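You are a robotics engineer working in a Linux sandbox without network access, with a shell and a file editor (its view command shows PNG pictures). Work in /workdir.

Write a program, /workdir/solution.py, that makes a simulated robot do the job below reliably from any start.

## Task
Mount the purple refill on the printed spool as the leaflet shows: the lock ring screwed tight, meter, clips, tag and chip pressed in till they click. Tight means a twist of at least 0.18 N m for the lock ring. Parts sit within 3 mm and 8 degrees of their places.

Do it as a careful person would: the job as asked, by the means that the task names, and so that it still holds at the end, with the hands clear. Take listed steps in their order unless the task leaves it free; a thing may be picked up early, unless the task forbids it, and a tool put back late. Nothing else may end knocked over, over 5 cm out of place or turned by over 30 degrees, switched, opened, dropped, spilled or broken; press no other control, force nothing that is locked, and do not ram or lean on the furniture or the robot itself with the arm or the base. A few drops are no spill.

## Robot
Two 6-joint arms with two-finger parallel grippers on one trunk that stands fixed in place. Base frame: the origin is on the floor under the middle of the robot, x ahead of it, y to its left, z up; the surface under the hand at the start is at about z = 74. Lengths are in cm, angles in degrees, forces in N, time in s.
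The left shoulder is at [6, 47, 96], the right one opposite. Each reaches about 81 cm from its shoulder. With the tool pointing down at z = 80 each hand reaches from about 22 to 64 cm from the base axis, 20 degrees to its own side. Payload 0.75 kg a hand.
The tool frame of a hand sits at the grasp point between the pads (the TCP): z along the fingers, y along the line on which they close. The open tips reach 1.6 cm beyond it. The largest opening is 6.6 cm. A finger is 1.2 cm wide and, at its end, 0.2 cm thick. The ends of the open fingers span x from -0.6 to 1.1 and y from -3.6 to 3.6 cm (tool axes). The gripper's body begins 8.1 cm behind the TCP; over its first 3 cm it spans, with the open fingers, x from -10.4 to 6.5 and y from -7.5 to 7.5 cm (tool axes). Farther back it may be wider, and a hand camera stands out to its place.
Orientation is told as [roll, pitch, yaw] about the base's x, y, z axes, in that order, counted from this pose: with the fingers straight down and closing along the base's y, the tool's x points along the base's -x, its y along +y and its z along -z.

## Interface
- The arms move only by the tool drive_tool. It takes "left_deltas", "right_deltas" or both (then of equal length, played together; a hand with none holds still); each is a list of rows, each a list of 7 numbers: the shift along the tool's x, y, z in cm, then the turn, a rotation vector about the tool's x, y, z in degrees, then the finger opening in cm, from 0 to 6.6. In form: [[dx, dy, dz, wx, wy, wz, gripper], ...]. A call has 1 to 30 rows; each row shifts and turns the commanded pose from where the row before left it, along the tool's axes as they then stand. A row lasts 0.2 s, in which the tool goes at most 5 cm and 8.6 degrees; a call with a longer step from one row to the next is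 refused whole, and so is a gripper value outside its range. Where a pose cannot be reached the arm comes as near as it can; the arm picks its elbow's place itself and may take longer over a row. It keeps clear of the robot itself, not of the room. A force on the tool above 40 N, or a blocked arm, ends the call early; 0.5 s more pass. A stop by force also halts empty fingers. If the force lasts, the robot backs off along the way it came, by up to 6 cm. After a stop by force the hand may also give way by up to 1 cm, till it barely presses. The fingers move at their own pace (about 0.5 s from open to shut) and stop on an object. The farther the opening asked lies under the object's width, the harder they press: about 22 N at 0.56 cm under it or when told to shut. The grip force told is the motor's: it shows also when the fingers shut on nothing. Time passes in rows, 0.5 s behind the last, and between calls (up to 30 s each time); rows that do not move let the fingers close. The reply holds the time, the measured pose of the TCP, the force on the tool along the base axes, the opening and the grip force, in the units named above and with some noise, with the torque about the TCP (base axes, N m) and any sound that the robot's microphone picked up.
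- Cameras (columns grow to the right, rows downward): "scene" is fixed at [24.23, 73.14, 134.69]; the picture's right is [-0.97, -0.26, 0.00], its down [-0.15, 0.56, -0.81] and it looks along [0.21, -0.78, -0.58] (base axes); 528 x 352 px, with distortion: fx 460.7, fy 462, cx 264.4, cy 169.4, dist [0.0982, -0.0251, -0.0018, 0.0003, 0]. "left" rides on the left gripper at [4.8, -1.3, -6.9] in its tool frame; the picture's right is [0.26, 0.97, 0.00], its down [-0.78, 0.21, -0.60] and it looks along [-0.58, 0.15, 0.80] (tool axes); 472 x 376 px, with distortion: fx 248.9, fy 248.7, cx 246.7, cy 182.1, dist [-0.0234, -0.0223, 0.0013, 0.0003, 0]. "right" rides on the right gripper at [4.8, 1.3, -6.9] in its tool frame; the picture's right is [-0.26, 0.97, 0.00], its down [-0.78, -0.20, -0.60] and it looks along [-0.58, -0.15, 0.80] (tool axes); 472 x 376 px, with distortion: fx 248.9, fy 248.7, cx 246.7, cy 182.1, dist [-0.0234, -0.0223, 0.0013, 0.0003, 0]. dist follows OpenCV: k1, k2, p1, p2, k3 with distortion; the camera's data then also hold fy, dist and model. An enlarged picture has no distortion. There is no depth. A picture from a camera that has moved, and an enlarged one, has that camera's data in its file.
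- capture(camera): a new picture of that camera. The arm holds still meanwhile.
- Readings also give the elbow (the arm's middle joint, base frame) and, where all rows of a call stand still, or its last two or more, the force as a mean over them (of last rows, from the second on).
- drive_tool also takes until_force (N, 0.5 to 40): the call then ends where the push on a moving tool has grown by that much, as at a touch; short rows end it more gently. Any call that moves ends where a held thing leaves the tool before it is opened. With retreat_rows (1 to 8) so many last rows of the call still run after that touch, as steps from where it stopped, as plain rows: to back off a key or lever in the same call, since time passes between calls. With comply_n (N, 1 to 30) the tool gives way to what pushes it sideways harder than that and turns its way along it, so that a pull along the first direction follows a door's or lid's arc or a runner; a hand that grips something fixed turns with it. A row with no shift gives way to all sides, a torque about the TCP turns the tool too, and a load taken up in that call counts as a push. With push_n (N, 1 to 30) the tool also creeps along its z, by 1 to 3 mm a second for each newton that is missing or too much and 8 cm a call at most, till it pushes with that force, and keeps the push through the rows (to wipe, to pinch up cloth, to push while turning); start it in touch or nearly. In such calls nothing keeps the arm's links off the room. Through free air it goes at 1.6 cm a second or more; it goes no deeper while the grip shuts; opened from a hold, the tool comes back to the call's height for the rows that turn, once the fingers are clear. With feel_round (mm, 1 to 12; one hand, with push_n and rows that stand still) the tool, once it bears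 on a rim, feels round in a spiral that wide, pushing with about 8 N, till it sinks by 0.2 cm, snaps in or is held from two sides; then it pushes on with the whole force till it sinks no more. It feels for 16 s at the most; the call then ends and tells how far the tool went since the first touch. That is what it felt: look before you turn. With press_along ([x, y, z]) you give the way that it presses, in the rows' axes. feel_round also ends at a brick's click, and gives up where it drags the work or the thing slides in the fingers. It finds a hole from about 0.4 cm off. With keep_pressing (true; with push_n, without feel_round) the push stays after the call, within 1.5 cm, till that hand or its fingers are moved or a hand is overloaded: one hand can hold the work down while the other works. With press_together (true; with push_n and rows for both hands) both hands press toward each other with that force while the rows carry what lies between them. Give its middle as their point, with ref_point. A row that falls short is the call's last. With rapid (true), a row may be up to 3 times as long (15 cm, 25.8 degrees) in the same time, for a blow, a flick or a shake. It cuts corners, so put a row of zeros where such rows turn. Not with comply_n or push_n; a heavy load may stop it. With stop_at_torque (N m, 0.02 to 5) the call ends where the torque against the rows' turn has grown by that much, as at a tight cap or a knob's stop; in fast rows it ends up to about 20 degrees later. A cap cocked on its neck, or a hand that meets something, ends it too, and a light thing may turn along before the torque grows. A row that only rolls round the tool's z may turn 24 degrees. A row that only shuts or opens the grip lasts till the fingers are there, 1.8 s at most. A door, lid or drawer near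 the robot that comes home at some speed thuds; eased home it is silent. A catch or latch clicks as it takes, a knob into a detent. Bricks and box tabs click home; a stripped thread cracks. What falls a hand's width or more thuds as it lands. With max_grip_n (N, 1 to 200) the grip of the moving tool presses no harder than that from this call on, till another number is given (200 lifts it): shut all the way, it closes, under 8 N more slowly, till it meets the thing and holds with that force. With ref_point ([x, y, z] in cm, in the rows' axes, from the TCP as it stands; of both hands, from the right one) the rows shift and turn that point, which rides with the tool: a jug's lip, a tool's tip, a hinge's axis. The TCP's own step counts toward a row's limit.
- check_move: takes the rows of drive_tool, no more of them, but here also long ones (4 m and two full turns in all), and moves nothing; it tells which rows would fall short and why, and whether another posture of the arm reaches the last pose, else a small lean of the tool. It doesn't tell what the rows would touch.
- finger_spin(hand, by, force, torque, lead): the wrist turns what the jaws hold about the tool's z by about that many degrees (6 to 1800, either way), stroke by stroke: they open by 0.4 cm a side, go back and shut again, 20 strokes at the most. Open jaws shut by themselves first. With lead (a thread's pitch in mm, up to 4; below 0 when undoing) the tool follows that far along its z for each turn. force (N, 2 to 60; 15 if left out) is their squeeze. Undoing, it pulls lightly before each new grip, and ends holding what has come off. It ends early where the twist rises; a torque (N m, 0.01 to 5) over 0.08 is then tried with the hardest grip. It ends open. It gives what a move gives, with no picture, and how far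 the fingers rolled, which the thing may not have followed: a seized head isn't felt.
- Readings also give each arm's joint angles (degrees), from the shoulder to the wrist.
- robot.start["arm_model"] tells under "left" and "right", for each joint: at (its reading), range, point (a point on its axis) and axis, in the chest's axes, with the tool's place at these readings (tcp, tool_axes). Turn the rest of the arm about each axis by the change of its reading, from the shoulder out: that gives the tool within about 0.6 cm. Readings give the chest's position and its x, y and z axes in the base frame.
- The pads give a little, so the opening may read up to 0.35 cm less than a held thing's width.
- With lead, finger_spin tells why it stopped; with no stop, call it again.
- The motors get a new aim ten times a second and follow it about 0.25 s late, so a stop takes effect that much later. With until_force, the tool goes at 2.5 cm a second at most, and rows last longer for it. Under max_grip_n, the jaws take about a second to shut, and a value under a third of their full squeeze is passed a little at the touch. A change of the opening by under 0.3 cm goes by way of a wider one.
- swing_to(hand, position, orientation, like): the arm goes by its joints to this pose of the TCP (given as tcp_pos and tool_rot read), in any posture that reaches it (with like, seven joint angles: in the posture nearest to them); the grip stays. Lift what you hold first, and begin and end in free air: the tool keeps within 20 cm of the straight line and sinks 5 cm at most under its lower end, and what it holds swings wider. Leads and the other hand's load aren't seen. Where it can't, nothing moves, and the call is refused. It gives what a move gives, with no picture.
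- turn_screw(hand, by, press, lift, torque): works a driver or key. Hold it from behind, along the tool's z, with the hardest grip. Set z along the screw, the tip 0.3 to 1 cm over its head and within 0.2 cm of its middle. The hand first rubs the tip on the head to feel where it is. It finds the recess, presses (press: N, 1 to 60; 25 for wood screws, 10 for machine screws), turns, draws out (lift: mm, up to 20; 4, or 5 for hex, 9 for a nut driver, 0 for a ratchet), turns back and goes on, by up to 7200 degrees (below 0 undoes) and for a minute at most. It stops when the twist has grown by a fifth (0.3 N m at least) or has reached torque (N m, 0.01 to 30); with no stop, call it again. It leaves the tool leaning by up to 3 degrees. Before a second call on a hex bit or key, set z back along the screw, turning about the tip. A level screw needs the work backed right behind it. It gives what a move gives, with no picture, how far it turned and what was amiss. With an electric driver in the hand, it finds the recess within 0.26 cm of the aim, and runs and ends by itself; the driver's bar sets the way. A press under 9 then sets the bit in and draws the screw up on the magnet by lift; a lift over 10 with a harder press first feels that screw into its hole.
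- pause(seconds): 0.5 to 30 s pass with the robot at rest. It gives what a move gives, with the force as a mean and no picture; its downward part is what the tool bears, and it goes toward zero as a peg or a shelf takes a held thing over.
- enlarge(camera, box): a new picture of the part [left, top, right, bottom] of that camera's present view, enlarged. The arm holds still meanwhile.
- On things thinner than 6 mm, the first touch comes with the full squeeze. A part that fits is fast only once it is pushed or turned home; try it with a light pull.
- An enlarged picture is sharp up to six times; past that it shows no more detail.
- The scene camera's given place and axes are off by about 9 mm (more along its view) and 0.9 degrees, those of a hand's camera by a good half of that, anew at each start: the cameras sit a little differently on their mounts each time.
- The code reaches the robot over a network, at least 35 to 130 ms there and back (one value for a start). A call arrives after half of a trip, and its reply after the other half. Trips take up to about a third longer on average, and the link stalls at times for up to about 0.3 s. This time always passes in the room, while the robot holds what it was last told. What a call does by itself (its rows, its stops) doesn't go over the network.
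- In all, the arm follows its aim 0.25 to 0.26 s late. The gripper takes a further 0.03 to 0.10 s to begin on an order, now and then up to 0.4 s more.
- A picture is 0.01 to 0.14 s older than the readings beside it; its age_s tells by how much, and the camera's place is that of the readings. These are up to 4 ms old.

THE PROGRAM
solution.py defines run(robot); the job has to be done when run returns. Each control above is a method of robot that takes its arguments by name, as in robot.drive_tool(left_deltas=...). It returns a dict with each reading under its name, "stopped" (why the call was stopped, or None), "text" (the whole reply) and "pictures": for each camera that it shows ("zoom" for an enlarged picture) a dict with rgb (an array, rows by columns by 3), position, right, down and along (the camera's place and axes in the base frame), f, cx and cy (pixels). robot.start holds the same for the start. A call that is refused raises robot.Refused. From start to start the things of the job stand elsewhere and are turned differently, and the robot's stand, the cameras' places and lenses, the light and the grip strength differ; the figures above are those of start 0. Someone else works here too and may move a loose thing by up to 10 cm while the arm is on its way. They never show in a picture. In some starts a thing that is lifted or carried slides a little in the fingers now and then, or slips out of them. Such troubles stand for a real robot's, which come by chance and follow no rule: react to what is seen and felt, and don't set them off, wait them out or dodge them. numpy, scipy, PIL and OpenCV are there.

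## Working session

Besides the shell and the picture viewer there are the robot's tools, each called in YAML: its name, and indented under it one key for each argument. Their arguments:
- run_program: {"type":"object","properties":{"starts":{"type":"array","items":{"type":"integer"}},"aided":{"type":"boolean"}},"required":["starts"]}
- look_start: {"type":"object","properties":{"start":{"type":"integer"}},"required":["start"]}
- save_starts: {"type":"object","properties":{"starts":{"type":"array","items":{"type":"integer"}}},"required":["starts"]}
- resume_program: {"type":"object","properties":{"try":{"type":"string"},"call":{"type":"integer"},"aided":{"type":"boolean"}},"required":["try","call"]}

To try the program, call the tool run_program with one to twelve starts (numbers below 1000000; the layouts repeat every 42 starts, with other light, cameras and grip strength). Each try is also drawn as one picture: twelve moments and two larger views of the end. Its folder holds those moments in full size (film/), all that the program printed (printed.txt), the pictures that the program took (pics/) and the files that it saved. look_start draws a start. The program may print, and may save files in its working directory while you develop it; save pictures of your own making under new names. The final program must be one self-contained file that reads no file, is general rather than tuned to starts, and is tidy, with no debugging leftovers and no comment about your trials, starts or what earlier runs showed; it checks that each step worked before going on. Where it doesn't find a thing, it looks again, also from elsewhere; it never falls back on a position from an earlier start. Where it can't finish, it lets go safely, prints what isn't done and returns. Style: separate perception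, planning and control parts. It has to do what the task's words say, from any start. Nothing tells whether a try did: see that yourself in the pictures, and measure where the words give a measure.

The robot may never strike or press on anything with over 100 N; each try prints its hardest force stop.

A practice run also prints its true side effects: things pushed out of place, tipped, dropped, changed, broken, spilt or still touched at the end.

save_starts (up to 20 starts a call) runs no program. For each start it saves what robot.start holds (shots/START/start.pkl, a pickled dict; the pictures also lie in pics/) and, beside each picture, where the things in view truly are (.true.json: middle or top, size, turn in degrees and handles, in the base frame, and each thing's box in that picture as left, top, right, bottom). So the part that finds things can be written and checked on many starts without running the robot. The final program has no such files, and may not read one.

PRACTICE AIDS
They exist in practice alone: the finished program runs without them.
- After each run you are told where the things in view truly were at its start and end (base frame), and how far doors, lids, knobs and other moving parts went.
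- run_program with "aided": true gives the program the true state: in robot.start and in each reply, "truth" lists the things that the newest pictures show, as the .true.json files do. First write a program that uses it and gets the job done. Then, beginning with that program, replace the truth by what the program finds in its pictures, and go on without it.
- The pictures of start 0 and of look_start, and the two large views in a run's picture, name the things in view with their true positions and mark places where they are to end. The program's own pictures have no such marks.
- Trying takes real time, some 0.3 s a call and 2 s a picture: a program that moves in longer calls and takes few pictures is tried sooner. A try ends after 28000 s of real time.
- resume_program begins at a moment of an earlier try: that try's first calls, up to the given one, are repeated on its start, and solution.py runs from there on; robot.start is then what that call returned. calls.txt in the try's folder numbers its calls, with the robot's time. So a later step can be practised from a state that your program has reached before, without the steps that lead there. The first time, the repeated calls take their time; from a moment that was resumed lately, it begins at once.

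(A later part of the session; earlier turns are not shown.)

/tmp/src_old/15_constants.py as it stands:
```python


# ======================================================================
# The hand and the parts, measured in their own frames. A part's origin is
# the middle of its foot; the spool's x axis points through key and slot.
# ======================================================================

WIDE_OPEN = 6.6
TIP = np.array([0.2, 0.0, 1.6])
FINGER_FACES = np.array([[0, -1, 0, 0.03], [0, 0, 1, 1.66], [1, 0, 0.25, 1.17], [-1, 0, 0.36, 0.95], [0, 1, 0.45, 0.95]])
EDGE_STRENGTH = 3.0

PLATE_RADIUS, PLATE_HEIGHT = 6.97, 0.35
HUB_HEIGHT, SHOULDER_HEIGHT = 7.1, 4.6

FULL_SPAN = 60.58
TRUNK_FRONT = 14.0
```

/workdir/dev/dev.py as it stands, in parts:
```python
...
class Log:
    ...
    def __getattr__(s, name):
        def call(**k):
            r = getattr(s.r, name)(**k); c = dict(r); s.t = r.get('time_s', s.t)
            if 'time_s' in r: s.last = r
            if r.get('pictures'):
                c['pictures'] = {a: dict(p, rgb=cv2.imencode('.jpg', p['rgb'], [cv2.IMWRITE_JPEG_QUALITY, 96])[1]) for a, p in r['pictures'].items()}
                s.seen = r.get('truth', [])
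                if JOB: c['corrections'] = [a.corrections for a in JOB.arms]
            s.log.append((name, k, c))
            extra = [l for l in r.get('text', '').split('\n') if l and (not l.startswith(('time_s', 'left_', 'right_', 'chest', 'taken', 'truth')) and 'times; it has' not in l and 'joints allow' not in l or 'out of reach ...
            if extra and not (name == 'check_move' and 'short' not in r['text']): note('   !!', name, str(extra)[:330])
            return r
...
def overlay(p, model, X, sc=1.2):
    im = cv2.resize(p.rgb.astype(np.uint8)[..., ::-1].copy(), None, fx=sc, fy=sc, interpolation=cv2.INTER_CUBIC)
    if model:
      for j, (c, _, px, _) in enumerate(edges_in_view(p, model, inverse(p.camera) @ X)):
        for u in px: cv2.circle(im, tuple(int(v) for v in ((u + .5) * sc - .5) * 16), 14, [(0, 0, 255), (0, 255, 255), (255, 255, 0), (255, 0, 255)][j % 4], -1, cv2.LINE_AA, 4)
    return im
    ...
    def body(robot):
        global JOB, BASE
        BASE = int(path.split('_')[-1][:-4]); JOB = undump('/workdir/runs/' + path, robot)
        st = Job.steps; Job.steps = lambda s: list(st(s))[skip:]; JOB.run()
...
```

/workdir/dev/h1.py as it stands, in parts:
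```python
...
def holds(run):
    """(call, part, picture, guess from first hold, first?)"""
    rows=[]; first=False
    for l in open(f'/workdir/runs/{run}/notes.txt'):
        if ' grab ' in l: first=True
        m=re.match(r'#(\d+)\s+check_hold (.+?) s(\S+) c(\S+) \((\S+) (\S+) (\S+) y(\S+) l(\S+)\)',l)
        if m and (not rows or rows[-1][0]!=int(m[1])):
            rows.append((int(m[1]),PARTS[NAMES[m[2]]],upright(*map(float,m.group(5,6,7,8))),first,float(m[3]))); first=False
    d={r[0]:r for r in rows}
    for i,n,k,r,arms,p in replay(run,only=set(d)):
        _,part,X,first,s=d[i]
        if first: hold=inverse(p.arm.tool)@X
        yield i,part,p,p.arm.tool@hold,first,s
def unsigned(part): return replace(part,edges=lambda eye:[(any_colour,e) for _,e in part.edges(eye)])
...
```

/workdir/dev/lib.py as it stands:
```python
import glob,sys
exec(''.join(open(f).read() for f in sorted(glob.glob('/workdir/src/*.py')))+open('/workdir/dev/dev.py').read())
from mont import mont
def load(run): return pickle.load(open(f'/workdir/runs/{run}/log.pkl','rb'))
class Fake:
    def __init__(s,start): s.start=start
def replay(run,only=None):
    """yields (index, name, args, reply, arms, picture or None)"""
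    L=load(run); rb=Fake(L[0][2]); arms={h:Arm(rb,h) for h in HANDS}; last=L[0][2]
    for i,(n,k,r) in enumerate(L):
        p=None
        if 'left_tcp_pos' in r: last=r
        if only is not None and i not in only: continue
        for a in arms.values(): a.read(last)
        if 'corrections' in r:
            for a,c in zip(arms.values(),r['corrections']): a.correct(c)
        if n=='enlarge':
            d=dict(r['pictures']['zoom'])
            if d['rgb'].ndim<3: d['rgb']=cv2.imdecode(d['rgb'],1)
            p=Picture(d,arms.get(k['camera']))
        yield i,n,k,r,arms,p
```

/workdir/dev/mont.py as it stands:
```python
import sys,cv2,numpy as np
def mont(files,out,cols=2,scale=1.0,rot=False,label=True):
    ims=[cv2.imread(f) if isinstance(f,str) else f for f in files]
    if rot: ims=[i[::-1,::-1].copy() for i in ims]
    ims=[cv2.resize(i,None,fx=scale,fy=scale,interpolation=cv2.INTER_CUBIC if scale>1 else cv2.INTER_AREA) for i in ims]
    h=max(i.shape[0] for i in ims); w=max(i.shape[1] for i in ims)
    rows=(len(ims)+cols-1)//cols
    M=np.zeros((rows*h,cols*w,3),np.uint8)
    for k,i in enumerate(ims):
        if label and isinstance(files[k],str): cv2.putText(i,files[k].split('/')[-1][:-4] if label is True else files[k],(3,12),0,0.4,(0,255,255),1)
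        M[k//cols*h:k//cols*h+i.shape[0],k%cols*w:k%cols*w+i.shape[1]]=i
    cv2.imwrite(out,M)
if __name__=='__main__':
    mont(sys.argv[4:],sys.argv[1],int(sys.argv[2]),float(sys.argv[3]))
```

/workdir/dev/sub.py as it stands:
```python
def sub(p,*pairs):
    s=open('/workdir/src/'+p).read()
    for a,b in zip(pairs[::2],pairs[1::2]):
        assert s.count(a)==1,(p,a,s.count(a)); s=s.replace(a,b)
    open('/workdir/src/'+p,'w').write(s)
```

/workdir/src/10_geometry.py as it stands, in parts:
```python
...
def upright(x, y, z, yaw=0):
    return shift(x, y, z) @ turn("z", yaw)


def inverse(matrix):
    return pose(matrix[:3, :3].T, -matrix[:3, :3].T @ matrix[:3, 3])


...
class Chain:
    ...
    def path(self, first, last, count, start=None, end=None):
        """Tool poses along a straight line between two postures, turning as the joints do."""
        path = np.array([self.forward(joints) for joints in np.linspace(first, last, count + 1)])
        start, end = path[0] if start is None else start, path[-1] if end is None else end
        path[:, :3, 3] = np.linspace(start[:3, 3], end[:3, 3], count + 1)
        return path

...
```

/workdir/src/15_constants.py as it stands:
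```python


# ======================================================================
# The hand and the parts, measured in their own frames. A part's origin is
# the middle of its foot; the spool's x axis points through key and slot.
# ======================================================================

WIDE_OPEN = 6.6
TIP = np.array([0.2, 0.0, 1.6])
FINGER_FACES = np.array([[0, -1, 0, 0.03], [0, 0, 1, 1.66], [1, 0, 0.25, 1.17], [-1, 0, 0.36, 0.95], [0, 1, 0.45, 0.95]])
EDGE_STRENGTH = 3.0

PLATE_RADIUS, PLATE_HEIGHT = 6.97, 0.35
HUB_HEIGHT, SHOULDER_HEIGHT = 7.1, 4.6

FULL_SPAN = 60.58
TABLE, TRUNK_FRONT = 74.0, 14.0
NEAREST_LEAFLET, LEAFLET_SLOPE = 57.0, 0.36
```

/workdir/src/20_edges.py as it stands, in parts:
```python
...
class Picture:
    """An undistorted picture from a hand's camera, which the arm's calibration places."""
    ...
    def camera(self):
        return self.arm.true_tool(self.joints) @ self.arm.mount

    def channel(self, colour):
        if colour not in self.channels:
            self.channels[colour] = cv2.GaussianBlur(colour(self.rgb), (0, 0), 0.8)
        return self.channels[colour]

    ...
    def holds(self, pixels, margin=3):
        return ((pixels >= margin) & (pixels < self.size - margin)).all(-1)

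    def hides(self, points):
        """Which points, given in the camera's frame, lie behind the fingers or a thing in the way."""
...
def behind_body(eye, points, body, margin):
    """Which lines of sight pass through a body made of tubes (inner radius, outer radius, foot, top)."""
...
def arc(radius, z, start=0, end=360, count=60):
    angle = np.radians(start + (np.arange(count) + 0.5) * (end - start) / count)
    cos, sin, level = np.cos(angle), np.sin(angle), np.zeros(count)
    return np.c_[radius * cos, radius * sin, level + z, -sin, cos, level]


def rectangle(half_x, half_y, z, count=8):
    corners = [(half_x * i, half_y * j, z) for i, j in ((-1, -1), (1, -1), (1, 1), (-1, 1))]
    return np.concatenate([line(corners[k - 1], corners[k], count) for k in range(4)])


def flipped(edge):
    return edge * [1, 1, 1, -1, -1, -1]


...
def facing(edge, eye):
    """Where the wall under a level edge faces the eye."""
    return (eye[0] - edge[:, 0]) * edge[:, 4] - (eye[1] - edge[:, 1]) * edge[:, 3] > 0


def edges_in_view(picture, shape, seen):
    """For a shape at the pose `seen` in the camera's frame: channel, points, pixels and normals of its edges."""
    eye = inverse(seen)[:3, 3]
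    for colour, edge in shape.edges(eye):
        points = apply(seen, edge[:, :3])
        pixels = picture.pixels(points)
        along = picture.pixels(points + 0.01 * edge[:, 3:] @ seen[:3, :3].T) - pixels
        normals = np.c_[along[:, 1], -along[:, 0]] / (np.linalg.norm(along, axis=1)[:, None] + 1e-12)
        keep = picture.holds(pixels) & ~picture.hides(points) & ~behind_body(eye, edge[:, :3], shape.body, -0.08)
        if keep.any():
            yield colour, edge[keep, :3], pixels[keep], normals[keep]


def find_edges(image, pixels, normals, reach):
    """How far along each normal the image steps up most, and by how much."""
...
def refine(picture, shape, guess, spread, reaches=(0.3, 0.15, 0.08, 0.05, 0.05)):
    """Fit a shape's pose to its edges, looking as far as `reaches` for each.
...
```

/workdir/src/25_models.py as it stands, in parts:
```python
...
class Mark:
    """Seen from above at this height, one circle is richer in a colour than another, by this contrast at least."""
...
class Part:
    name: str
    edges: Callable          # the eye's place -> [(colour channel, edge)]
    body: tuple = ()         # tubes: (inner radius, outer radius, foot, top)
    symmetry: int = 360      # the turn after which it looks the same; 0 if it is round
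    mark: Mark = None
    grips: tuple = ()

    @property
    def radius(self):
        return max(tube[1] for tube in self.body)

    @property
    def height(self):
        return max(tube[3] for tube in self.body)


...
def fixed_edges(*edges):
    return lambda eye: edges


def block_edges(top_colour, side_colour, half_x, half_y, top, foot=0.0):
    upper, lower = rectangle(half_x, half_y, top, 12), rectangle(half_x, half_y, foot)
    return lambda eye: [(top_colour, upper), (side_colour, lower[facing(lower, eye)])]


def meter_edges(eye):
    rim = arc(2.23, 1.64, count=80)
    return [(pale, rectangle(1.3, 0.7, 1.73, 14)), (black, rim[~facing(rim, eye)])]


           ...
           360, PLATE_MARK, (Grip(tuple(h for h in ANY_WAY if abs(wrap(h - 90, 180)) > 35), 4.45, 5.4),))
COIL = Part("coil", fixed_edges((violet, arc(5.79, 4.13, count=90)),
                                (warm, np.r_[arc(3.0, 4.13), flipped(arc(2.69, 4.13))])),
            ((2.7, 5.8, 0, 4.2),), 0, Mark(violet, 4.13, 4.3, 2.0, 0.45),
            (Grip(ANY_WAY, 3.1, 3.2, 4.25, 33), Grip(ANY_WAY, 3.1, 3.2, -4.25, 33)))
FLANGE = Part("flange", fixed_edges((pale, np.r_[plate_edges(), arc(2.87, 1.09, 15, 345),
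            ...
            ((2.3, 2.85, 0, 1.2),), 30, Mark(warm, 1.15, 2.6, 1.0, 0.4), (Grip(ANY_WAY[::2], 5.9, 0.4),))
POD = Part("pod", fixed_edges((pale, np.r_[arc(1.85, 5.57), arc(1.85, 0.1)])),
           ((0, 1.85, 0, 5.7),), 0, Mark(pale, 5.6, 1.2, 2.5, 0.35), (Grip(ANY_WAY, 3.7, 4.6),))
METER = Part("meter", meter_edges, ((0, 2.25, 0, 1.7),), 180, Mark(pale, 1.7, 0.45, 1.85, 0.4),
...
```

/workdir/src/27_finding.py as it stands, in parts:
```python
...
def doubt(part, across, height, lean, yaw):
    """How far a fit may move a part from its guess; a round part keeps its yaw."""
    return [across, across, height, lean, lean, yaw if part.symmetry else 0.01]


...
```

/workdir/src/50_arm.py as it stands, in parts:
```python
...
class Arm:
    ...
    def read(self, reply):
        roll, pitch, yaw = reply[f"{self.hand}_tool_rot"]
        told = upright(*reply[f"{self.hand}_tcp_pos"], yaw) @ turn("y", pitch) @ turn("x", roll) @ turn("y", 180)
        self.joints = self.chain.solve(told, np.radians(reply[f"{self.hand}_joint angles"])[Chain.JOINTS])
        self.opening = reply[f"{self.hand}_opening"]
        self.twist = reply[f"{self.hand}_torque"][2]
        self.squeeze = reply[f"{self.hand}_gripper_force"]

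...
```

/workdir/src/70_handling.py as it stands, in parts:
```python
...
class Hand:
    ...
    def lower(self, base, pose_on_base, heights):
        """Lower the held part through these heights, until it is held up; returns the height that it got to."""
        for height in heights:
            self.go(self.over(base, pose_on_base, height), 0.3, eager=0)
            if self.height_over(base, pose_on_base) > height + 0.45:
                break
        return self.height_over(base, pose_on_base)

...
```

View /tmp/m.jpg

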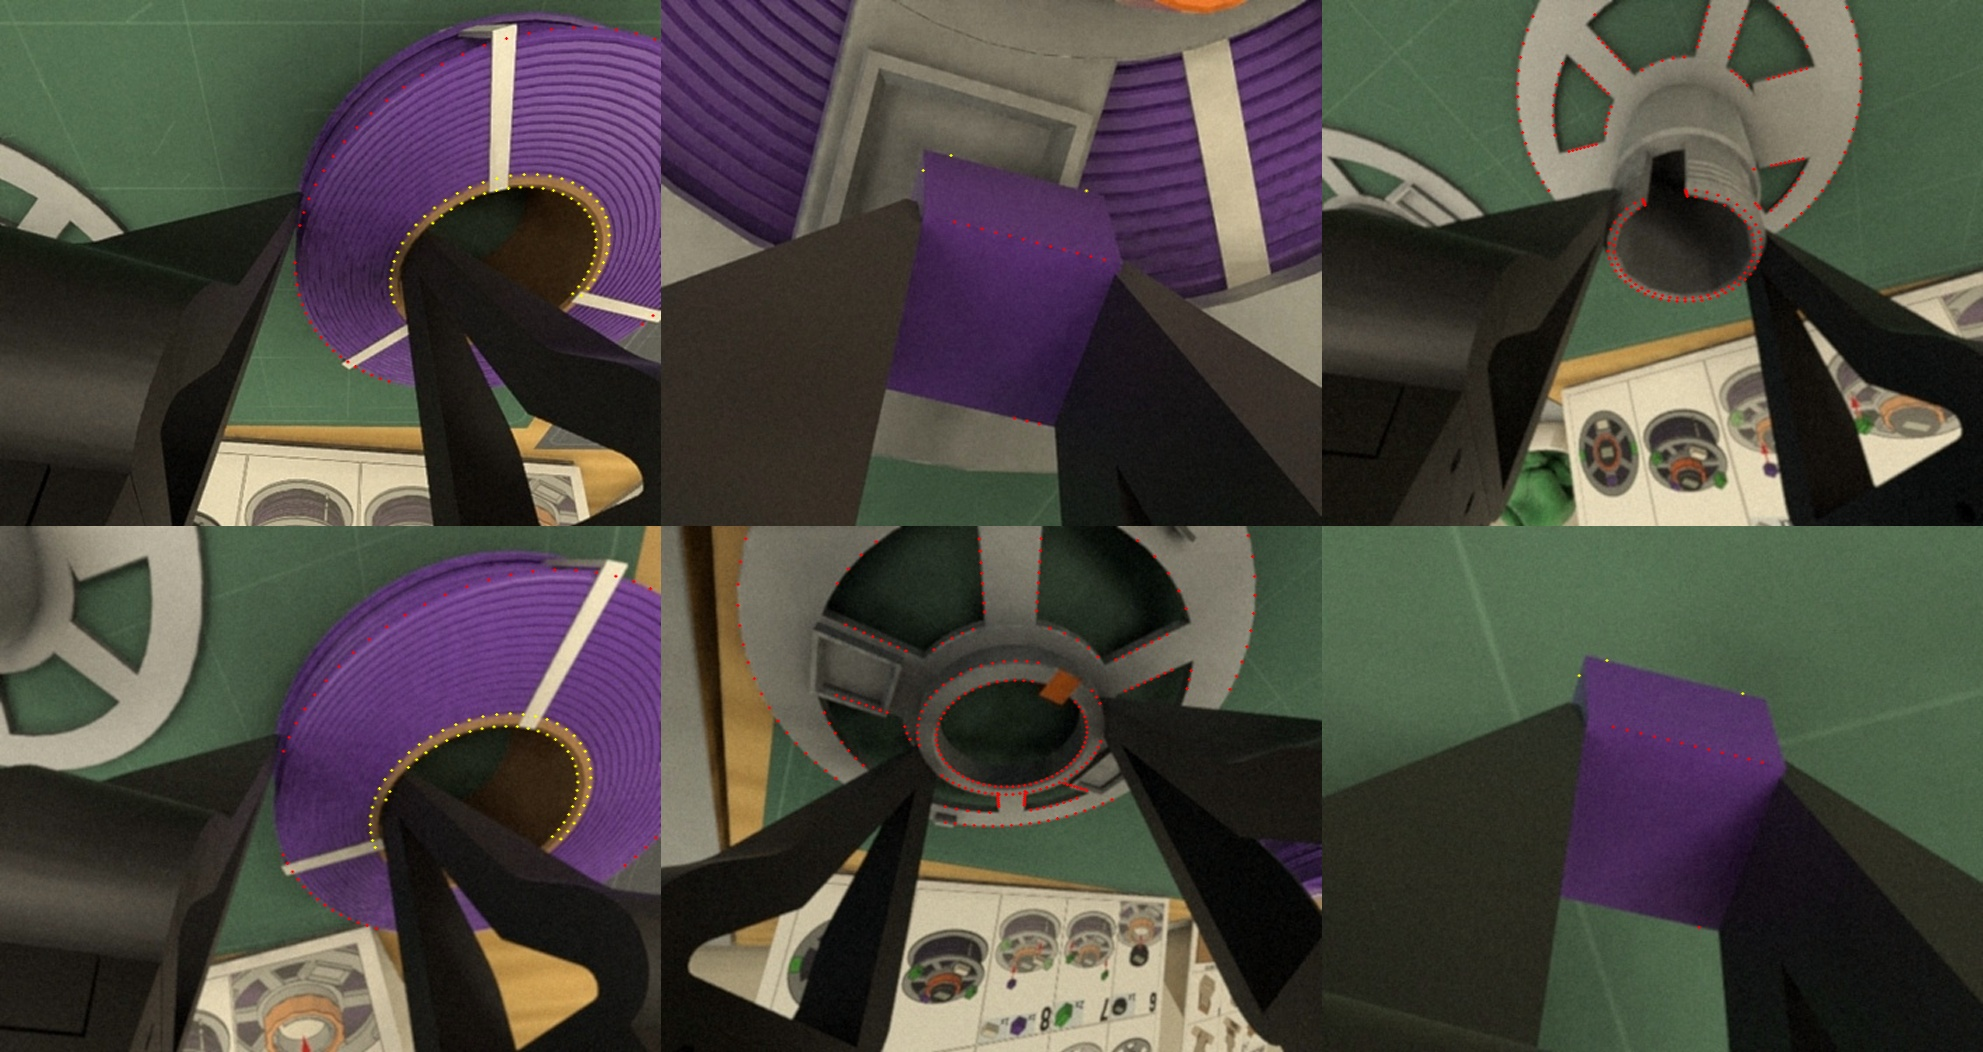

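```bash
cd /workdir; cat > /tmp/ed.py <<'E'
import sys; sys.path.insert(0,'/workdir/dev')
from sub import sub
sub('20_edges.py',
'''        keep = picture.holds(pixels) & ~picture.hides(points) & ~behind_body(eye, edge[:, :3], shape.body, -0.08)
''','''        keep = picture.holds(pixels) & ~picture.hides(points) & ~behind_body(eye, edge[:, :3], shape.body[1:], -0.08)
''')
sub('25_models.py',
'''    body: tuple = ()         # tubes: (inner radius, outer radius, foot, top)
''','''    body: tuple = ()         # tubes (inner radius, outer radius, foot, top); all but the first may hide its edges
''',
'''def meter_edges(eye):
    rim = arc(2.23, 1.64, count=80)
    return [(pale, rectangle(1.3, 0.7, 1.73, 14)), (black, rim[~facing(rim, eye)])]
''','''def near_side(edge, eye):
    return edge[facing(edge, eye)]


def far_side(edge, eye):
    return edge[~facing(edge, eye)]


def coil_edges(eye):
    outline = np.r_[far_side(arc(5.79, 4.13, count=90), eye), near_side(arc(5.79, 0.1, count=90), eye)]
    return [(violet, outline), (warm, np.r_[arc(3.0, 4.13), flipped(arc(2.69, 4.13))])]


def pod_edges(eye):
    return [(pale, np.r_[arc(1.85, 5.57), near_side(arc(1.85, 0.1), eye)])]


def meter_edges(eye):
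    return [(pale, rectangle(1.3, 0.7, 1.73, 14)), (black, far_side(arc(2.23, 1.64, count=80), eye))]
''',
'''    upper, lower = rectangle(half_x, half_y, top, 12), rectangle(half_x, half_y, foot)
    return lambda eye: [(top_colour, upper), (side_colour, lower[facing(lower, eye)])]
''','''    upper, lower = rectangle(half_x, half_y, top, 12), rectangle(half_x, half_y, foot, 12)
    return lambda eye: [(top_colour, far_side(upper, eye)), (any_colour, near_side(upper, eye)),
                        (side_colour, near_side(lower, eye))]
''',
'''COIL = Part("coil", fixed_edges((violet, arc(5.79, 4.13, count=90)),
                                (warm, np.r_[arc(3.0, 4.13), flipped(arc(2.69, 4.13))])),
            ((2.7, 5.8, 0, 4.2),), 0, Mark(violet, 4.13, 4.3, 2.0, 0.45),
''','''COIL = Part("coil", coil_edges, ((2.7, 5.8, 0, 4.2),), 0, Mark(violet, 4.13, 4.3, 2.0, 0.45),
''',
'''POD = Part("pod", fixed_edges((pale, np.r_[arc(1.85, 5.57), arc(1.85, 0.1)])),
           ((0, 1.85, 0, 5.7),), 0,''','''POD = Part("pod", pod_edges, ((0, 1.85, 0, 5.7),), 0,''')
E
python /tmp/ed.py; cd dev; cat > h2.py <<'E'
from h1 import *
ims=[]
def mask(p,faces,z):
    u,v=np.meshgrid(np.arange(p.size[0]),np.arange(p.size[1])); pts=np.c_[(np.c_[u.ravel(),v.ravel()]-p.centre)/p.focal,np.ones(u.size)]*z
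    global FINGER_FACES
    import lib; lib.FINGER_FACES[:]=faces
    return p.hides(pts).reshape(u.shape)
old=FINGER_FACES.copy(); new=old.copy(); new[0]=[0,-1,-0.08,-0.1]
for run,calls in (('024_start9',(96,577,509)),('024_start1',(720,593,551))):
    for i,part,p,X,first,s in holds(run):
        if i in calls:
            m0=mask(p,old,11); m1=mask(p,new,11)
            f=refine(p,unsigned(part),X,doubt(part,.1,.1,2,2),(0.1,0.05,0.05))
            im=overlay(p,part,f.place,1.2); print(i,f.support)
            for m,c in ((m0,(255,0,0)),(m1,(255,255,255))):
                cv2.drawContours(im,cv2.findContours(cv2.resize(m.astype(np.uint8),im.shape[1::-1]),cv2.RETR_LIST,cv2.CHAIN_APPROX_NONE)[0],-1,c,1)
            ims.append(im)
cv2.imwrite('/tmp/m.jpg',np.vstack([np.hstack(ims[i:i+3]) for i in (0,3)]))
E
python h2.py
```

```text
96 0.5508474576271186
509 0.8157894736842105
577 0.7222222222222222
551 0.9479166666666666
593 0.8837209302325582
720 0.7352941176470589
```

View /tmp/m.jpg

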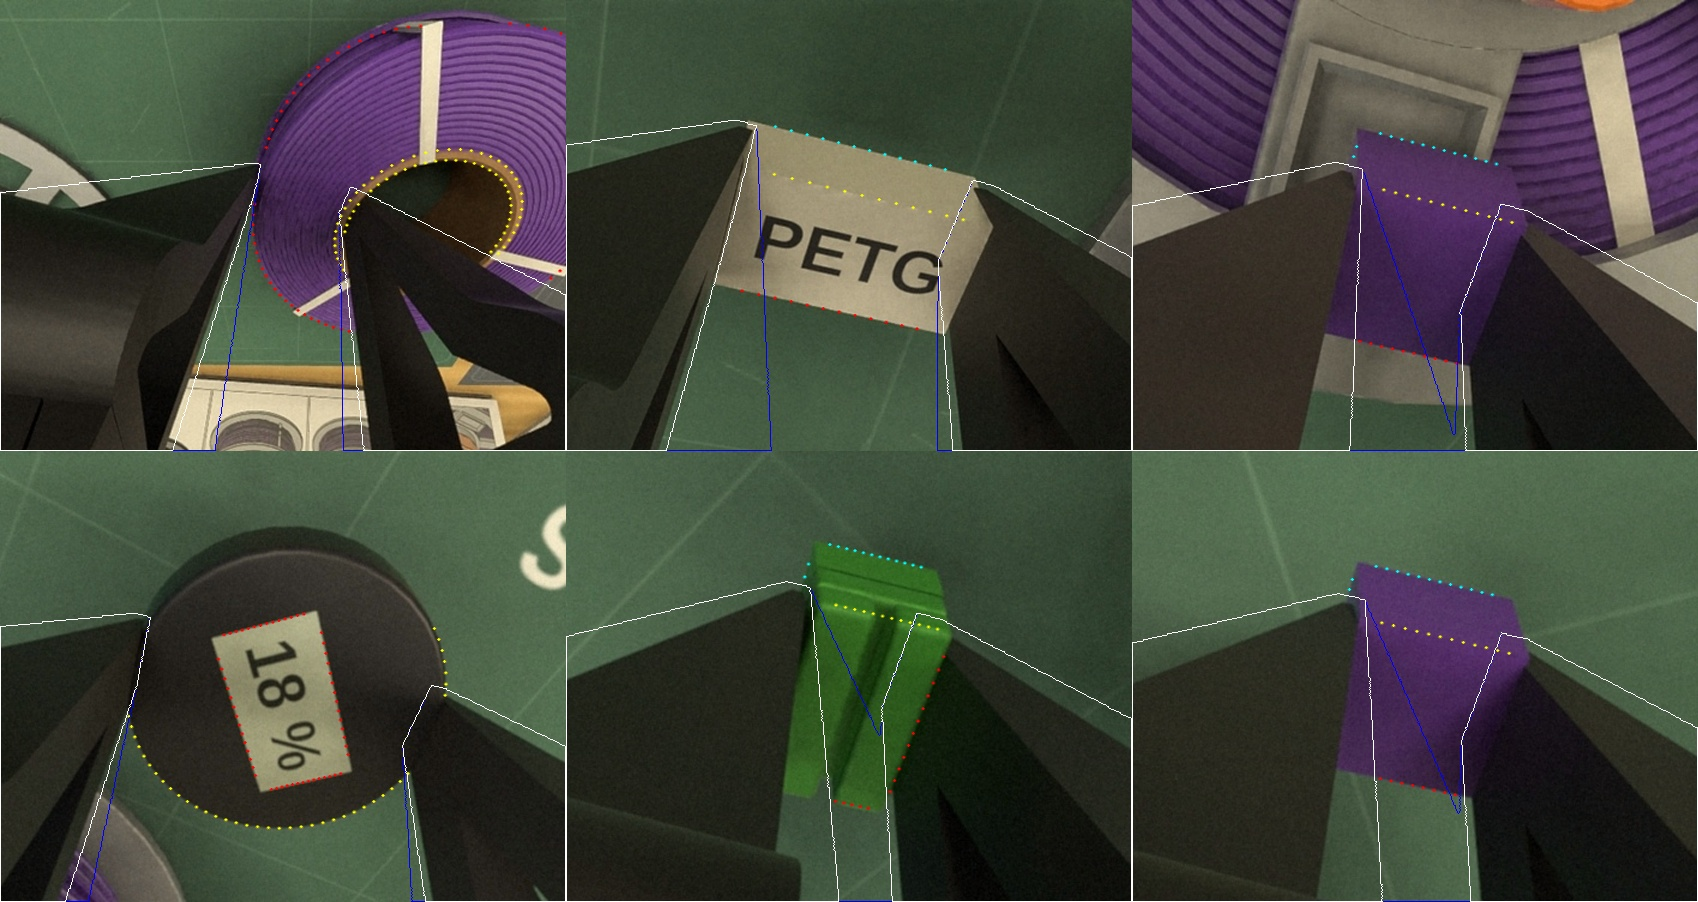

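```bash
cd /workdir; sed -i 's/FINGER_FACES = np.array(\[\[0, -1, 0, 0.03\]/FINGER_FACES = np.array([[0, -1, -0.09, -0.12]/' src/15_constants.py; cd dev; cat > h3.py <<'E'
from h1 import *
from scipy.optimize import minimize
data=[]
for run in ('024_start15','024_start9','024_start1'):
    d={}
    for l in open(f'/workdir/runs/{run}/notes.txt'):
        m=re.match(r'#(\d+)\s+(locate|check_hold|identify) coil s(\S+) c(\S+) \((\S+) (\S+) (\S+) y(\S+) l(\S+)\)',l)
        if m and float(m[3])>0.5 and int(m[1]) not in d and float(m[9])<1: d[int(m[1])]=(upright(*map(float,m.group(5,6,7,8))),m[2])
    for i,n,k,r,arms,p in replay(run,only=set(d)):
        cam=p.camera; q=Picture.__new__(Picture); q.__dict__.update(p.__dict__)
        import copy; q.arm=copy.copy(p.arm); data.append((run,i,q,*d[i]))
def model(v):
    groups=lambda eye:[(violet,far_side(arc(v[0],v[1],count=90),eye)),(violet,near_side(arc(v[2],v[3],count=90),eye)),(warm,arc(v[4],v[6])),(warm,flipped(arc(v[5],v[6])))]
    return replace(COIL,edges=groups)
def show(v):
  for run,i,p,X,who in data:
    M=model(v); f=refine(p,M,X,doubt(M,.5,.2,.5,5)); out=[]
    for c,pts,px,nr in edges_in_view(p,M,inverse(p.camera)@f.place):
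        miss,st=find_edges(p.channel(c),px,nr,5); ok=st>3
        out.append('%5.2f±%.2f(%d/%d)'%(np.median(miss[ok]),np.std(miss[ok]),ok.sum(),len(ok)) if ok.any() else '-')
    print(run[-2:],i,who[:5],'%.2f c%.2f px/cm %.0f dz %.2f'%(f.support,f.coverage,p.focal/np.linalg.norm(p.camera[:3,3]-X[:3,3]-[0,0,4]),f.place[2,3]-X[2,3]),*out)
v=np.array([5.79,4.13,5.79,0.1,3.0,2.69,4.13]); show(v)
def score(v): return -np.mean([refine(p,model(v),X,doubt(COIL,.5,.2,.5,5),(.15,.08,.05)).support for _,_,p,X,_ in data])
best=score(v)
for step in (0.08,0.04,0.02):
  for _ in range(2):
    for j in range(6):
        for s in (step,-step):
            while 1:
                w=v.copy(); w[j]+=s*(2 if j in (1,3) else 1); c=score(w)
                if c<best-0.001: best,v=c,w
                else: break
  print(v,best)
show(v)
E
python h3.py 2>&1 | tail -60
```

```text
t9 69 ident 0.42 c0.51 px/cm 7 dz -0.00  0.05±0.12(15/18)  1.38±1.37(9/31) -0.19±0.30(27/29) -1.23±0.46(26/29)
t9 72 ident 0.67 c0.89 px/cm 15 dz -0.01 -0.05±0.73(54/61) -3.70±0.00(1/6)  0.12±0.51(55/60) -0.07±0.39(51/60)
t9 87 locat 0.61 c0.97 px/cm 24 dz 0.00 -0.00±0.35(59/65) -0.62±2.54(6/19)  0.07±0.92(52/60) -0.02±0.48(49/60)
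t9 90 locat 0.52 c0.79 px/cm 22 dz -0.00  0.03±0.44(49/55) -4.63±3.27(5/18)  0.24±0.52(43/47)  0.33±0.38(32/46)
t9 96 check 0.39 c0.56 px/cm 22 dz 0.02 -0.02±0.41(24/27) -3.62±2.21(5/19)  0.06±0.25(36/39)  0.98±0.90(18/32)
t9 98 check 0.34 c0.56 px/cm 22 dz -0.01  0.08±0.27(24/28) -3.64±1.77(6/19)  0.09±0.72(29/39)  0.38±0.75(18/32)
t9 107 check 0.42 c0.56 px/cm 22 dz 0.01  0.03±0.26(25/28) -2.62±3.46(6/19)  0.09±0.36(29/39)  0.96±0.89(22/32)
t9 110 check 0.44 c0.56 px/cm 22 dz 0.01 -0.01±0.16(24/27) -2.54±2.23(7/19)  0.07±0.23(35/39)  1.18±0.90(18/32)
t1 75 ident 0.60 c1.00 px/cm 16 dz -0.05  0.06±0.26(42/52) -0.47±2.43(17/38) -0.08±0.38(58/60) -0.08±0.56(56/60)
t1 78 ident 0.54 c0.99 px/cm 18 dz -0.05  0.01±0.27(46/51)  0.33±1.78(12/36)  0.11±0.56(56/60) -0.00±0.47(53/60)
t1 81 ident 0.45 c1.00 px/cm 22 dz -0.02  0.08±0.30(42/51)  0.90±1.61(8/39)  0.12±0.58(54/60)  0.15±0.63(52/60)
t1 90 ident 0.44 c1.00 px/cm 23 dz -0.03  0.13±0.25(46/51)  2.51±2.12(13/39)  0.14±0.42(49/60)  0.24±0.48(52/60)
t1 93 ident 0.44 c1.00 px/cm 23 dz -0.06  0.04±0.46(50/54)  0.88±1.97(10/36)  0.06±0.26(56/60) -0.05±0.64(52/60)
t1 96 ident 0.49 c0.50 px/cm 7 dz 0.02  0.03±0.31(30/31) -0.09±1.02(11/13) -0.35±0.27(30/30) -1.23±0.44(23/30)
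t1 102 ident 0.47 c1.00 px/cm 14 dz -0.10  0.32±0.31(46/49)  0.66±0.67(23/41) -0.42±0.30(56/60) -0.46±0.69(49/60)
t1 108 ident 0.38 c0.60 px/cm 9 dz 0.00 -0.04±0.31(14/15)  1.31±0.96(14/41) -0.44±0.21(31/34) -0.88±0.50(31/35)
t1 113 ident 0.50 c1.00 px/cm 20 dz -0.05  0.03±0.48(46/56)  0.70±1.67(11/34)  0.11±0.54(55/60) -0.18±0.70(51/60)
t1 116 ident 0.46 c0.95 px/cm 23 dz -0.03  0.08±0.21(37/41)  0.61±1.77(5/38)  0.30±0.44(57/60) -0.05±0.58(49/60)
t1 136 ident 0.57 c1.00 px/cm 16 dz -0.04 -0.02±0.28(45/52)  0.33±2.22(14/38) -0.01±0.34(57/60) -0.14±0.49(52/60)
t1 141 ident 0.54 c0.98 px/cm 18 dz -0.05 -0.02±0.32(46/50)  1.09±2.08(16/36)  0.11±0.25(58/60) -0.08±0.53(55/60)
t1 146 ident 0.48 c1.00 px/cm 22 dz -0.03  0.05±0.24(45/51)  0.70±1.90(8/39)  0.10±0.35(55/60)  0.24±0.59(50/60)
t1 223 locat 0.54 c0.97 px/cm 23 dz -0.02 -0.04±0.38(56/66)  0.42±1.01(9/17)  0.06±0.25(56/60) -0.00±0.34(47/60)
t1 226 locat 0.39 c0.79 px/cm 23 dz -0.00  0.06±0.41(43/54)  0.20±1.24(3/20)  0.05±0.38(38/46)  0.45±0.51(30/46)
t1 231 check 0.34 c0.59 px/cm 22 dz 0.02  0.15±0.43(23/29) -2.12±0.41(3/20)  0.15±0.62(27/40)  0.44±0.63(22/34)
t1 246 check 0.36 c0.58 px/cm 22 dz 0.02  0.04±0.49(20/28) -2.52±1.33(4/21)  0.12±0.38(38/40)  0.74±0.78(20/33)
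[5.79 4.13 5.71 0.42 3.   2.69 4.13] -0.5097408470342294
[5.79 4.13 5.75 0.34 3.   2.69 4.13] -0.5147182643721906
[5.79 4.13 5.75 0.34 3.   2.69 4.13] -0.5147182643721906
15 66 ident 0.57 c0.75 px/cm 16 dz -0.04  0.05±0.29(27/29) -3.68±2.48(10/31)  0.10±0.38(46/47)  0.00±0.60(47/50)
15 94 locat 0.58 c0.98 px/cm 23 dz -0.01  0.05±0.55(62/66) -3.09±1.42(6/20)  0.07±0.38(54/60)  0.05±0.56(53/60)
15 97 locat 0.60 c0.72 px/cm 21 dz -0.01  0.07±0.76(43/52) -0.80±0.00(1/8)  0.04±0.39(40/46)  0.31±0.56(36/46)
15 102 check 0.54 c0.58 px/cm 21 dz -0.01  0.05±0.50(29/36)  0.04±0.31(3/9)  0.05±0.56(37/41)  0.44±0.47(29/37)
15 104 check 0.54 c0.58 px/cm 21 dz -0.02  0.13±0.47(33/37) -0.11±0.25(4/7)  0.14±0.78(36/41)  0.11±0.63(35/37)
15 114 check 0.59 c0.58 px/cm 21 dz 0.01  0.01±0.40(32/36) - -0.04±0.31(37/41)  0.43±0.85(32/37)
15 120 check 0.55 c0.58 px/cm 21 dz 0.01  0.03±0.74(30/37) -  0.17±0.41(37/41)  0.38±0.57(32/37)
t9 69 ident 0.49 c0.51 px/cm 7 dz -0.04  0.33±0.21(18/18)  0.21±0.70(23/31) -0.33±0.20(28/29) -1.03±0.36(26/29)
t9 72 ident 0.65 c0.89 px/cm 15 dz -0.01 -0.09±0.58(55/61) -4.62±0.00(1/6)  0.07±0.52(53/60) -0.05±0.29(51/60)
t9 87 locat 0.58 c0.97 px/cm 24 dz 0.01  0.01±0.37(58/65) -0.92±0.92(7/19)  0.10±0.70(56/60)  0.02±0.54(53/60)
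t9 90 locat 0.49 c0.79 px/cm 22 dz -0.00  0.02±0.48(52/55)  0.82±0.07(2/18)  0.18±0.45(43/47)  0.36±0.43(38/46)
t9 96 check 0.46 c0.56 px/cm 22 dz 0.02 -0.02±0.47(23/27)  0.16±0.00(1/19)  0.07±0.25(36/39)  1.15±1.33(21/32)
t9 98 check 0.34 c0.56 px/cm 22 dz -0.00  0.07±0.28(24/28) -0.15±0.00(1/19)  0.03±0.71(28/39)  0.33±0.95(22/32)
t9 107 check 0.35 c0.56 px/cm 22 dz 0.01 -0.02±0.26(24/28)  0.20±2.82(3/19)  0.11±0.40(31/39)  1.07±0.85(25/32)
t9 110 check 0.42 c0.56 px/cm 22 dz 0.01  0.01±0.18(24/27)  0.59±0.00(1/19)  0.04±0.27(34/39)  1.04±1.09(19/32)
t1 75 ident 0.58 c1.00 px/cm 16 dz -0.07  0.05±0.33(49/52)  0.19±1.14(22/38) -0.09±0.35(58/60) -0.06±0.50(54/60)
t1 78 ident 0.58 c0.99 px/cm 18 dz -0.06  0.01±0.31(47/51)  0.35±1.30(18/36)  0.10±0.54(55/60) -0.05±0.50(53/60)
t1 81 ident 0.48 c1.00 px/cm 22 dz -0.04  0.04±0.29(43/51) -0.05±0.55(24/39)  0.14±0.57(54/60)  0.12±0.55(51/60)
t1 90 ident 0.52 c1.00 px/cm 23 dz -0.05  0.12±0.24(46/51) -0.14±0.88(27/40)  0.07±0.38(56/60)  0.32±0.54(47/60)
t1 93 ident 0.51 c1.00 px/cm 23 dz -0.07  0.07±0.51(50/54)  0.39±1.28(21/36)  0.05±0.28(56/60)  0.23±0.56(49/60)
t1 96 ident 0.46 c0.50 px/cm 7 dz -0.01  0.03±0.32(28/31) -1.04±1.01(8/13) -0.30±0.23(29/30) -1.22±0.51(27/30)
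t1 102 ident 0.48 c1.00 px/cm 14 dz -0.05  0.32±0.25(47/49) -0.47±0.95(16/41) -0.14±0.30(55/60) -0.69±0.46(46/60)
t1 108 ident 0.54 c0.60 px/cm 9 dz -0.00 -0.02±0.32(14/15) -0.03±0.84(28/41) -0.45±0.20(32/34) -0.94±0.46(31/35)
t1 113 ident 0.49 c1.00 px/cm 20 dz -0.05  0.01±0.39(48/56)  0.45±1.37(18/34)  0.17±0.28(56/60) -0.21±0.75(48/60)
t1 116 ident 0.51 c0.95 px/cm 23 dz -0.03  0.09±0.26(37/41)  0.06±1.01(28/38)  0.20±0.42(55/60)  0.10±0.46(49/60)
t1 136 ident 0.57 c1.00 px/cm 16 dz -0.05  0.03±0.30(49/52)  0.07±1.70(24/38) -0.03±0.30(59/60) -0.10±0.57(52/60)
t1 141 ident 0.56 c0.98 px/cm 18 dz -0.05 -0.02±0.30(43/50)  0.99±1.01(18/36)  0.12±0.27(56/60) -0.05±0.49(51/60)
t1 146 ident 0.47 c1.00 px/cm 22 dz -0.05 -0.01±0.25(40/51) -0.17±0.80(29/39)  0.13±0.43(56/60)  0.14±0.67(52/60)
t1 223 locat 0.59 c0.97 px/cm 23 dz -0.01 -0.01±0.26(54/66) -0.17±0.61(9/17)  0.07±0.31(57/60) -0.04±0.47(51/60)
t1 226 locat 0.39 c0.79 px/cm 23 dz 0.00  0.18±0.40(43/54) -0.55±1.31(4/20)  0.12±0.32(42/46)  0.53±0.44(29/46)
t1 231 check 0.37 c0.58 px/cm 22 dz 0.01  0.04±0.34(22/28)  0.58±1.65(2/21)  0.01±0.49(33/39)  0.49±0.70(24/34)
t1 246 check 0.39 c0.58 px/cm 22 dz 0.02  0.00±0.57(23/28) -1.60±2.53(3/21)  0.12±0.37(35/40)  1.07±0.94(21/33)
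```

```bash
cd /workdir; ls runs/024_start1/pics | wc -l; ls runs/024_start1/pics | head -8; ls runs/024_start1/pics | tail -3; du -sh runs/024_start1; python - <<'E'
import pickle
L=pickle.load(open('runs/024_start1/log.pkl','rb'))
from collections import Counter
print(Counter(n for n,_,_ in L), sum(1 for n,k,r in L if r.get('pictures')))
print([ (i,n,list(r.get('pictures',{}))) for i,(n,k,r) in enumerate(L[:8])])
E
head -5 runs/024_start1/calls.txt | cut -c1-200
```

```text
840
000_left.json
000_left.png
000_right.json
000_right.png
000_scene.json
000_scene.png
003_zoom.json
003_zoom.png
995_zoom.png
997_zoom.json
997_zoom.png
175M	runs/024_start1
Counter({'drive_tool': 616, 'enlarge': 417, 'check_move': 24, 'start': 1}) 418
[(0, 'start', ['scene', 'right', 'left']), (1, 'drive_tool', []), (2, 'drive_tool', []), (3, 'enlarge', ['zoom']), (4, 'enlarge', ['zoom']), (5, 'drive_tool', []), (6, 'enlarge', ['zoom']), (7, 'drive_tool', [])]
1 2.2 s drive_tool
2 3.4 s drive_tool
3 3.4 s enlarge
4 3.5 s enlarge
5 5.7 s drive_tool
```

```bash
cd /workdir; cat > /tmp/ed.py <<'E'
import sys; sys.path.insert(0,'/workdir/dev')
from sub import sub
sub('25_models.py',
'''    outline = np.r_[far_side(arc(5.79, 4.13, count=90), eye), near_side(arc(5.79, 0.1, count=90), eye)]
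    return [(violet, outline), (warm, np.r_[arc(3.0, 4.13), flipped(arc(2.69, 4.13))])]
''','''    return [(violet, far_side(arc(5.79, 4.13, count=90), eye)), (warm, np.r_[arc(3.0, 4.13), flipped(arc(2.69, 4.13))])]
''')
s=open('/workdir/dev/lib.py').read()
s=s.replace("""            if d['rgb'].ndim<3: d['rgb']=cv2.imdecode(d['rgb'],1)
""","""            f=f'/workdir/runs/{run}/pics/{i:03d}_zoom.png'
            d['rgb']=cv2.imread(f)[...,::-1] if os.path.exists(f) else cv2.imdecode(d['rgb'],1)
""")
s=s.replace("            p=Picture(d,arms.get(k['camera']))","            import copy; p=Picture(d,copy.copy(arms.get(k['camera'])))")
open('/workdir/dev/lib.py','w').write(s)
s=open('/workdir/dev/dev.py').read()
s=s.replace("[cv2.IMWRITE_JPEG_QUALITY, 96]","[cv2.IMWRITE_JPEG_QUALITY, 30]")
open('/workdir/dev/dev.py','w').write(s)
E
python /tmp/ed.py; cd dev; python h1.py 024_start15 024_start9 024_start1
```

```text
024_start15
  coil *102:0.74/0.52(0.03 0.5) 104:0.03/0.00(0.02 0.2) 114:0.67/0.56(0.02 0.3) 120:0.74/0.57(0.03 0.4)
  flange *147:0.80/0.84(0.01 0.2) 149:0.80/0.79(0.00 0.2) 159:0.80/0.77(0.02 0.2) 164:0.19/0.07(0.03 0.5)
  lock ring *191:0.22/0.02(0.03 1.4) 193:0.82/0.63(0.00 0.4) 201:0.78/0.68(0.01 0.4) 207:0.23/0.06(0.03 1.3)
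  pod *335:0.25/0.13(0.06 0.1) 337:0.89/0.88(0.01 0.5) 345:0.91/0.88(0.01 0.5) 349:0.94/0.91(0.01 0.5)
  meter *379:0.98/0.96(0.01 0.4) 381:1.00/0.99(0.01 0.5) 388:0.21/0.17(0.02 0.7) 394:1.00/0.97(0.01 0.5)
  clip *420:0.81/0.77(0.02 0.4) 422:0.83/0.72(0.01 0.3) 430:0.87/0.79(0.01 0.5) 433:0.87/0.77(0.01 0.3) *461:0.11/0.14(0.04 0.2) 463:0.89/0.90(0.02 1.1) 473:0.79/0.83(0.01 1.0) 477:0.03/0.02(0.02 0.1)
024_start9
  coil *96:0.20/0.04(0.01 0.5) 98:0.59/0.45(0.01 0.1) 107:0.60/0.41(0.04 0.6) 110:0.65/0.47(0.03 0.4)
  flange *139:0.80/0.79(0.01 0.1) 141:0.76/0.73(0.01 0.1) 149:0.78/0.71(0.01 0.1) 155:0.17/0.05(0.02 0.9)
  lock ring *184:0.81/0.67(0.01 0.0) 186:0.74/0.71(0.01 0.4) 193:0.71/0.58(0.01 0.2) 197:0.70/0.52(0.00 0.2)
  pod *329:0.92/0.83(0.02 0.2) 331:0.91/0.77(0.01 0.2) 339:0.24/0.14(0.02 0.4) 343:0.27/0.08(0.02 0.4)
  meter *375:0.99/0.99(0.01 0.4) 377:0.97/0.99(0.01 0.5) 385:0.20/0.15(0.01 0.5) 391:0.99/0.92(0.02 0.5)
  clip *421:0.85/0.87(0.04 0.0) 423:0.83/0.79(0.02 0.2) 431:0.83/0.79(0.01 0.6) 434:0.35/0.18(0.07 0.4) *463:0.80/0.71(0.01 0.3) 465:0.90/0.71(0.02 0.3) 472:0.26/0.20(0.04 0.4) 476:0.31/0.15(0.03 0.5)
  tag *507:0.98/0.73(0.09 1.2) 509:0.87/0.62(0.09 1.2) 519:0.98/0.73(0.09 1.2) 524:1.00/0.75(0.05 0.8)
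  chip *559:0.86/0.86(0.01 0.2) 561:0.46/0.28(0.04 2.1) 571:0.53/0.39(0.03 0.7) 577:0.76/0.69(0.04 0.5)
024_start1
  chip *181:0.32/0.12(0.02 0.4) 183:0.12/0.12(0.03 0.3) 187:0.21/0.18(0.02 0.7) *718:0.89/0.80(0.01 0.4) 720:0.74/0.74(0.02 0.4) 729:0.94/0.97(0.01 0.3) 732:0.97/0.97(0.01 0.2) 744:0.97/0.97(0.01 0.2)
  hub *205:0.70/0.68(0.01 0.2) 207:0.61/0.62(0.01 0.2) 211:0.61/0.64(0.01 0.2)
  coil *231:0.61/0.46(0.02 0.3) 233:0.58/0.38(0.01 0.0) 240:0.61/0.38(0.03 0.2) 246:0.09/0.03(0.03 0.3)
  flange *273:0.72/0.71(0.01 0.1) 275:0.67/0.66(0.01 0.1) 279:0.76/0.76(0.01 0.1) *302:0.76/0.73(0.01 0.1) 304:0.64/0.66(0.01 0.2) 314:0.76/0.72(0.02 0.1) 319:0.74/0.74(0.02 0.1)
  lock ring *347:0.78/0.67(0.00 0.2) 349:0.23/0.03(0.03 0.8) 356:0.66/0.53(0.01 0.1) 363:0.71/0.55(0.01 0.1)
  pod *502:0.91/0.84(0.01 0.1) 504:0.90/0.78(0.01 0.1) 510:0.88/0.78(0.01 0.0) 515:0.88/0.84(0.01 0.1)
  meter *549:0.19/0.10(0.01 0.6) 551:0.95/0.92(0.00 0.2) 557:0.32/0.16(0.02 0.5) 563:0.91/0.85(0.01 0.3)
  clip *591:0.89/0.82(0.03 0.2) 593:0.83/0.70(0.02 0.4) 602:0.30/0.13(0.03 0.5) 608:0.78/0.67(0.02 0.4) *636:0.92/0.80(0.02 0.4) 638:0.27/0.14(0.06 0.3) 645:0.90/0.79(0.05 0.4) 651:0.26/0.06(0.04 0.4)
  tag *676:0.09/0.05(0.02 0.5) 678:0.27/0.07(0.02 0.5) 687:0.59/0.55(0.03 0.5) 690:0.82/0.52(0.03 0.2)
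```

```bash
cd /workdir; grep -c check_move runs/024_start1/calls.txt; wc -l runs/024_start1/calls.txt; python - <<'E'
s=open('/workdir/dev/lib.py').read()
s=s.replace("""f=f'/workdir/runs/{run}/pics/{i:03d}_zoom.png'""","""f=pngs[zooms.index(i)]""")
s=s.replace("""    for i,(n,k,r) in enumerate(L):
""","""    pngs=sorted(glob.glob(f'/workdir/runs/{run}/pics/*_zoom.png'),key=lambda f:int(os.path.basename(f).split('_')[0])); zooms=[i for i,e in enumerate(L) if e[0]=='enlarge']
    assert len(pngs)==len(zooms),(len(pngs),len(zooms))
    for i,(n,k,r) in enumerate(L):
""")
open('/workdir/dev/lib.py','w').write(s)
E
cd dev; python h1.py 024_start15 024_start9 024_start1
```

```text
24
1057 runs/024_start1/calls.txt
024_start15
  coil *102:0.77/0.68(0.02 0.4) 104:0.74/0.75(0.03 0.6) 114:0.74/0.64(0.02 0.4) 120:0.77/0.65(0.02 0.5)
  flange *147:0.82/0.80(0.01 0.2) 149:0.78/0.77(0.01 0.2) 159:0.80/0.78(0.02 0.2) 164:0.81/0.80(0.01 0.2)
  lock ring *191:0.83/0.74(0.01 0.5) 193:0.83/0.80(0.01 0.4) 201:0.83/0.74(0.01 0.4) 207:0.83/0.72(0.01 0.4)
  pod *335:0.90/0.84(0.01 0.5) 337:0.93/0.88(0.01 0.5) 345:0.93/0.87(0.01 0.5) 349:0.96/0.90(0.01 0.5)
  meter *379:0.97/1.00(0.01 0.4) 381:0.98/0.99(0.01 0.5) 388:1.00/0.94(0.01 0.5) 394:1.00/0.95(0.01 0.5)
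  clip *420:0.79/0.89(0.02 0.6) 422:0.87/0.77(0.02 0.4) 430:0.85/0.92(0.01 0.4) 433:0.85/0.85(0.01 0.4) *461:0.93/0.92(0.04 1.0) 463:0.94/0.94(0.02 1.1) 473:0.81/0.84(0.01 1.2) 477:0.82/0.82(0.01 1.1)
024_start9
  coil *96:0.67/0.58(0.01 0.2) 98:0.70/0.59(0.01 0.1) 107:0.70/0.53(0.03 0.5) 110:0.66/0.61(0.03 0.5)
  flange *139:0.82/0.74(0.01 0.1) 141:0.76/0.71(0.01 0.1) 149:0.77/0.70(0.01 0.1) 155:0.75/0.68(0.01 0.1)
  lock ring *184:0.86/0.80(0.01 0.0) 186:0.78/0.76(0.01 0.3) 193:0.75/0.70(0.01 0.2) 197:0.78/0.69(0.01 0.2)
  pod *329:0.94/0.80(0.02 0.2) 331:0.91/0.78(0.01 0.2) 339:0.92/0.82(0.01 0.2) 343:0.92/0.84(0.01 0.2)
  meter *375:0.98/0.98(0.01 0.4) 377:0.99/0.98(0.01 0.5) 385:0.97/0.88(0.02 0.5) 391:0.99/0.92(0.02 0.5)
  clip *421:0.88/0.87(0.04 0.1) 423:0.83/0.87(0.02 0.3) 431:0.81/0.81(0.01 0.6) 434:0.85/0.74(0.01 0.3) *463:0.86/0.84(0.02 0.4) 465:0.84/0.84(0.02 0.3) 472:0.86/0.69(0.02 0.5) 476:0.86/0.69(0.02 0.7)
  tag *507:0.92/0.75(0.09 1.2) 509:0.85/0.62(0.09 1.2) 519:0.87/0.75(0.08 1.0) 524:0.98/0.75(0.05 0.8)
  chip *559:0.97/1.00(0.01 0.2) 561:1.00/1.00(0.02 0.3) 571:0.89/0.97(0.05 0.3) 577:0.75/0.78(0.02 0.3)
024_start1
  chip *181:0.88/0.82(0.01 0.5) 183:0.85/0.85(0.02 0.3) 187:0.94/1.00(0.02 0.2) *718:1.00/0.94(0.01 0.4) 720:0.77/0.77(0.02 0.3) 729:1.00/0.97(0.01 0.2) 732:0.97/0.97(0.01 0.2) 744:1.00/1.00(0.01 0.3)
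  hub *205:0.68/0.67(0.01 0.2) 207:0.59/0.62(0.01 0.1) 211:0.67/0.61(0.02 0.2)
  coil *231:0.59/0.50(0.01 0.3) 233:0.57/0.56(0.01 0.1) 240:0.61/0.54(0.02 0.2) 246:0.53/0.46(0.02 0.1)
  flange *273:0.70/0.69(0.01 0.1) 275:0.67/0.67(0.01 0.2) 279:0.75/0.72(0.01 0.1) *302:0.73/0.73(0.01 0.2) 304:0.64/0.64(0.01 0.1) 314:0.73/0.72(0.02 0.1) 319:0.72/0.72(0.02 0.2)
  lock ring *347:0.69/0.66(0.01 0.2) 349:0.77/0.74(0.00 0.2) 356:0.68/0.67(0.01 0.1) 363:0.73/0.61(0.00 0.1)
  pod *502:0.88/0.79(0.01 0.1) 504:0.93/0.87(0.01 0.1) 510:0.87/0.82(0.01 0.0) 515:0.93/0.85(0.01 0.1)
  meter *549:0.86/0.89(0.00 0.3) 551:0.92/0.89(0.00 0.2) 557:0.92/0.77(0.01 0.3) 563:0.91/0.78(0.01 0.3)
  clip *591:0.84/0.82(0.03 0.3) 593:0.76/0.86(0.02 0.4) 602:0.87/0.74(0.03 0.2) 608:0.80/0.72(0.03 0.5) *636:0.90/0.88(0.02 0.3) 638:0.86/0.84(0.04 0.1) 645:0.96/0.90(0.05 0.5) 651:0.85/0.88(0.06 0.5)
  tag *676:0.73/0.50(0.01 0.4) 678:0.67/0.55(0.01 0.3) 687:0.60/0.55(0.04 0.4) 690:0.70/0.52(0.02 0.3)
```

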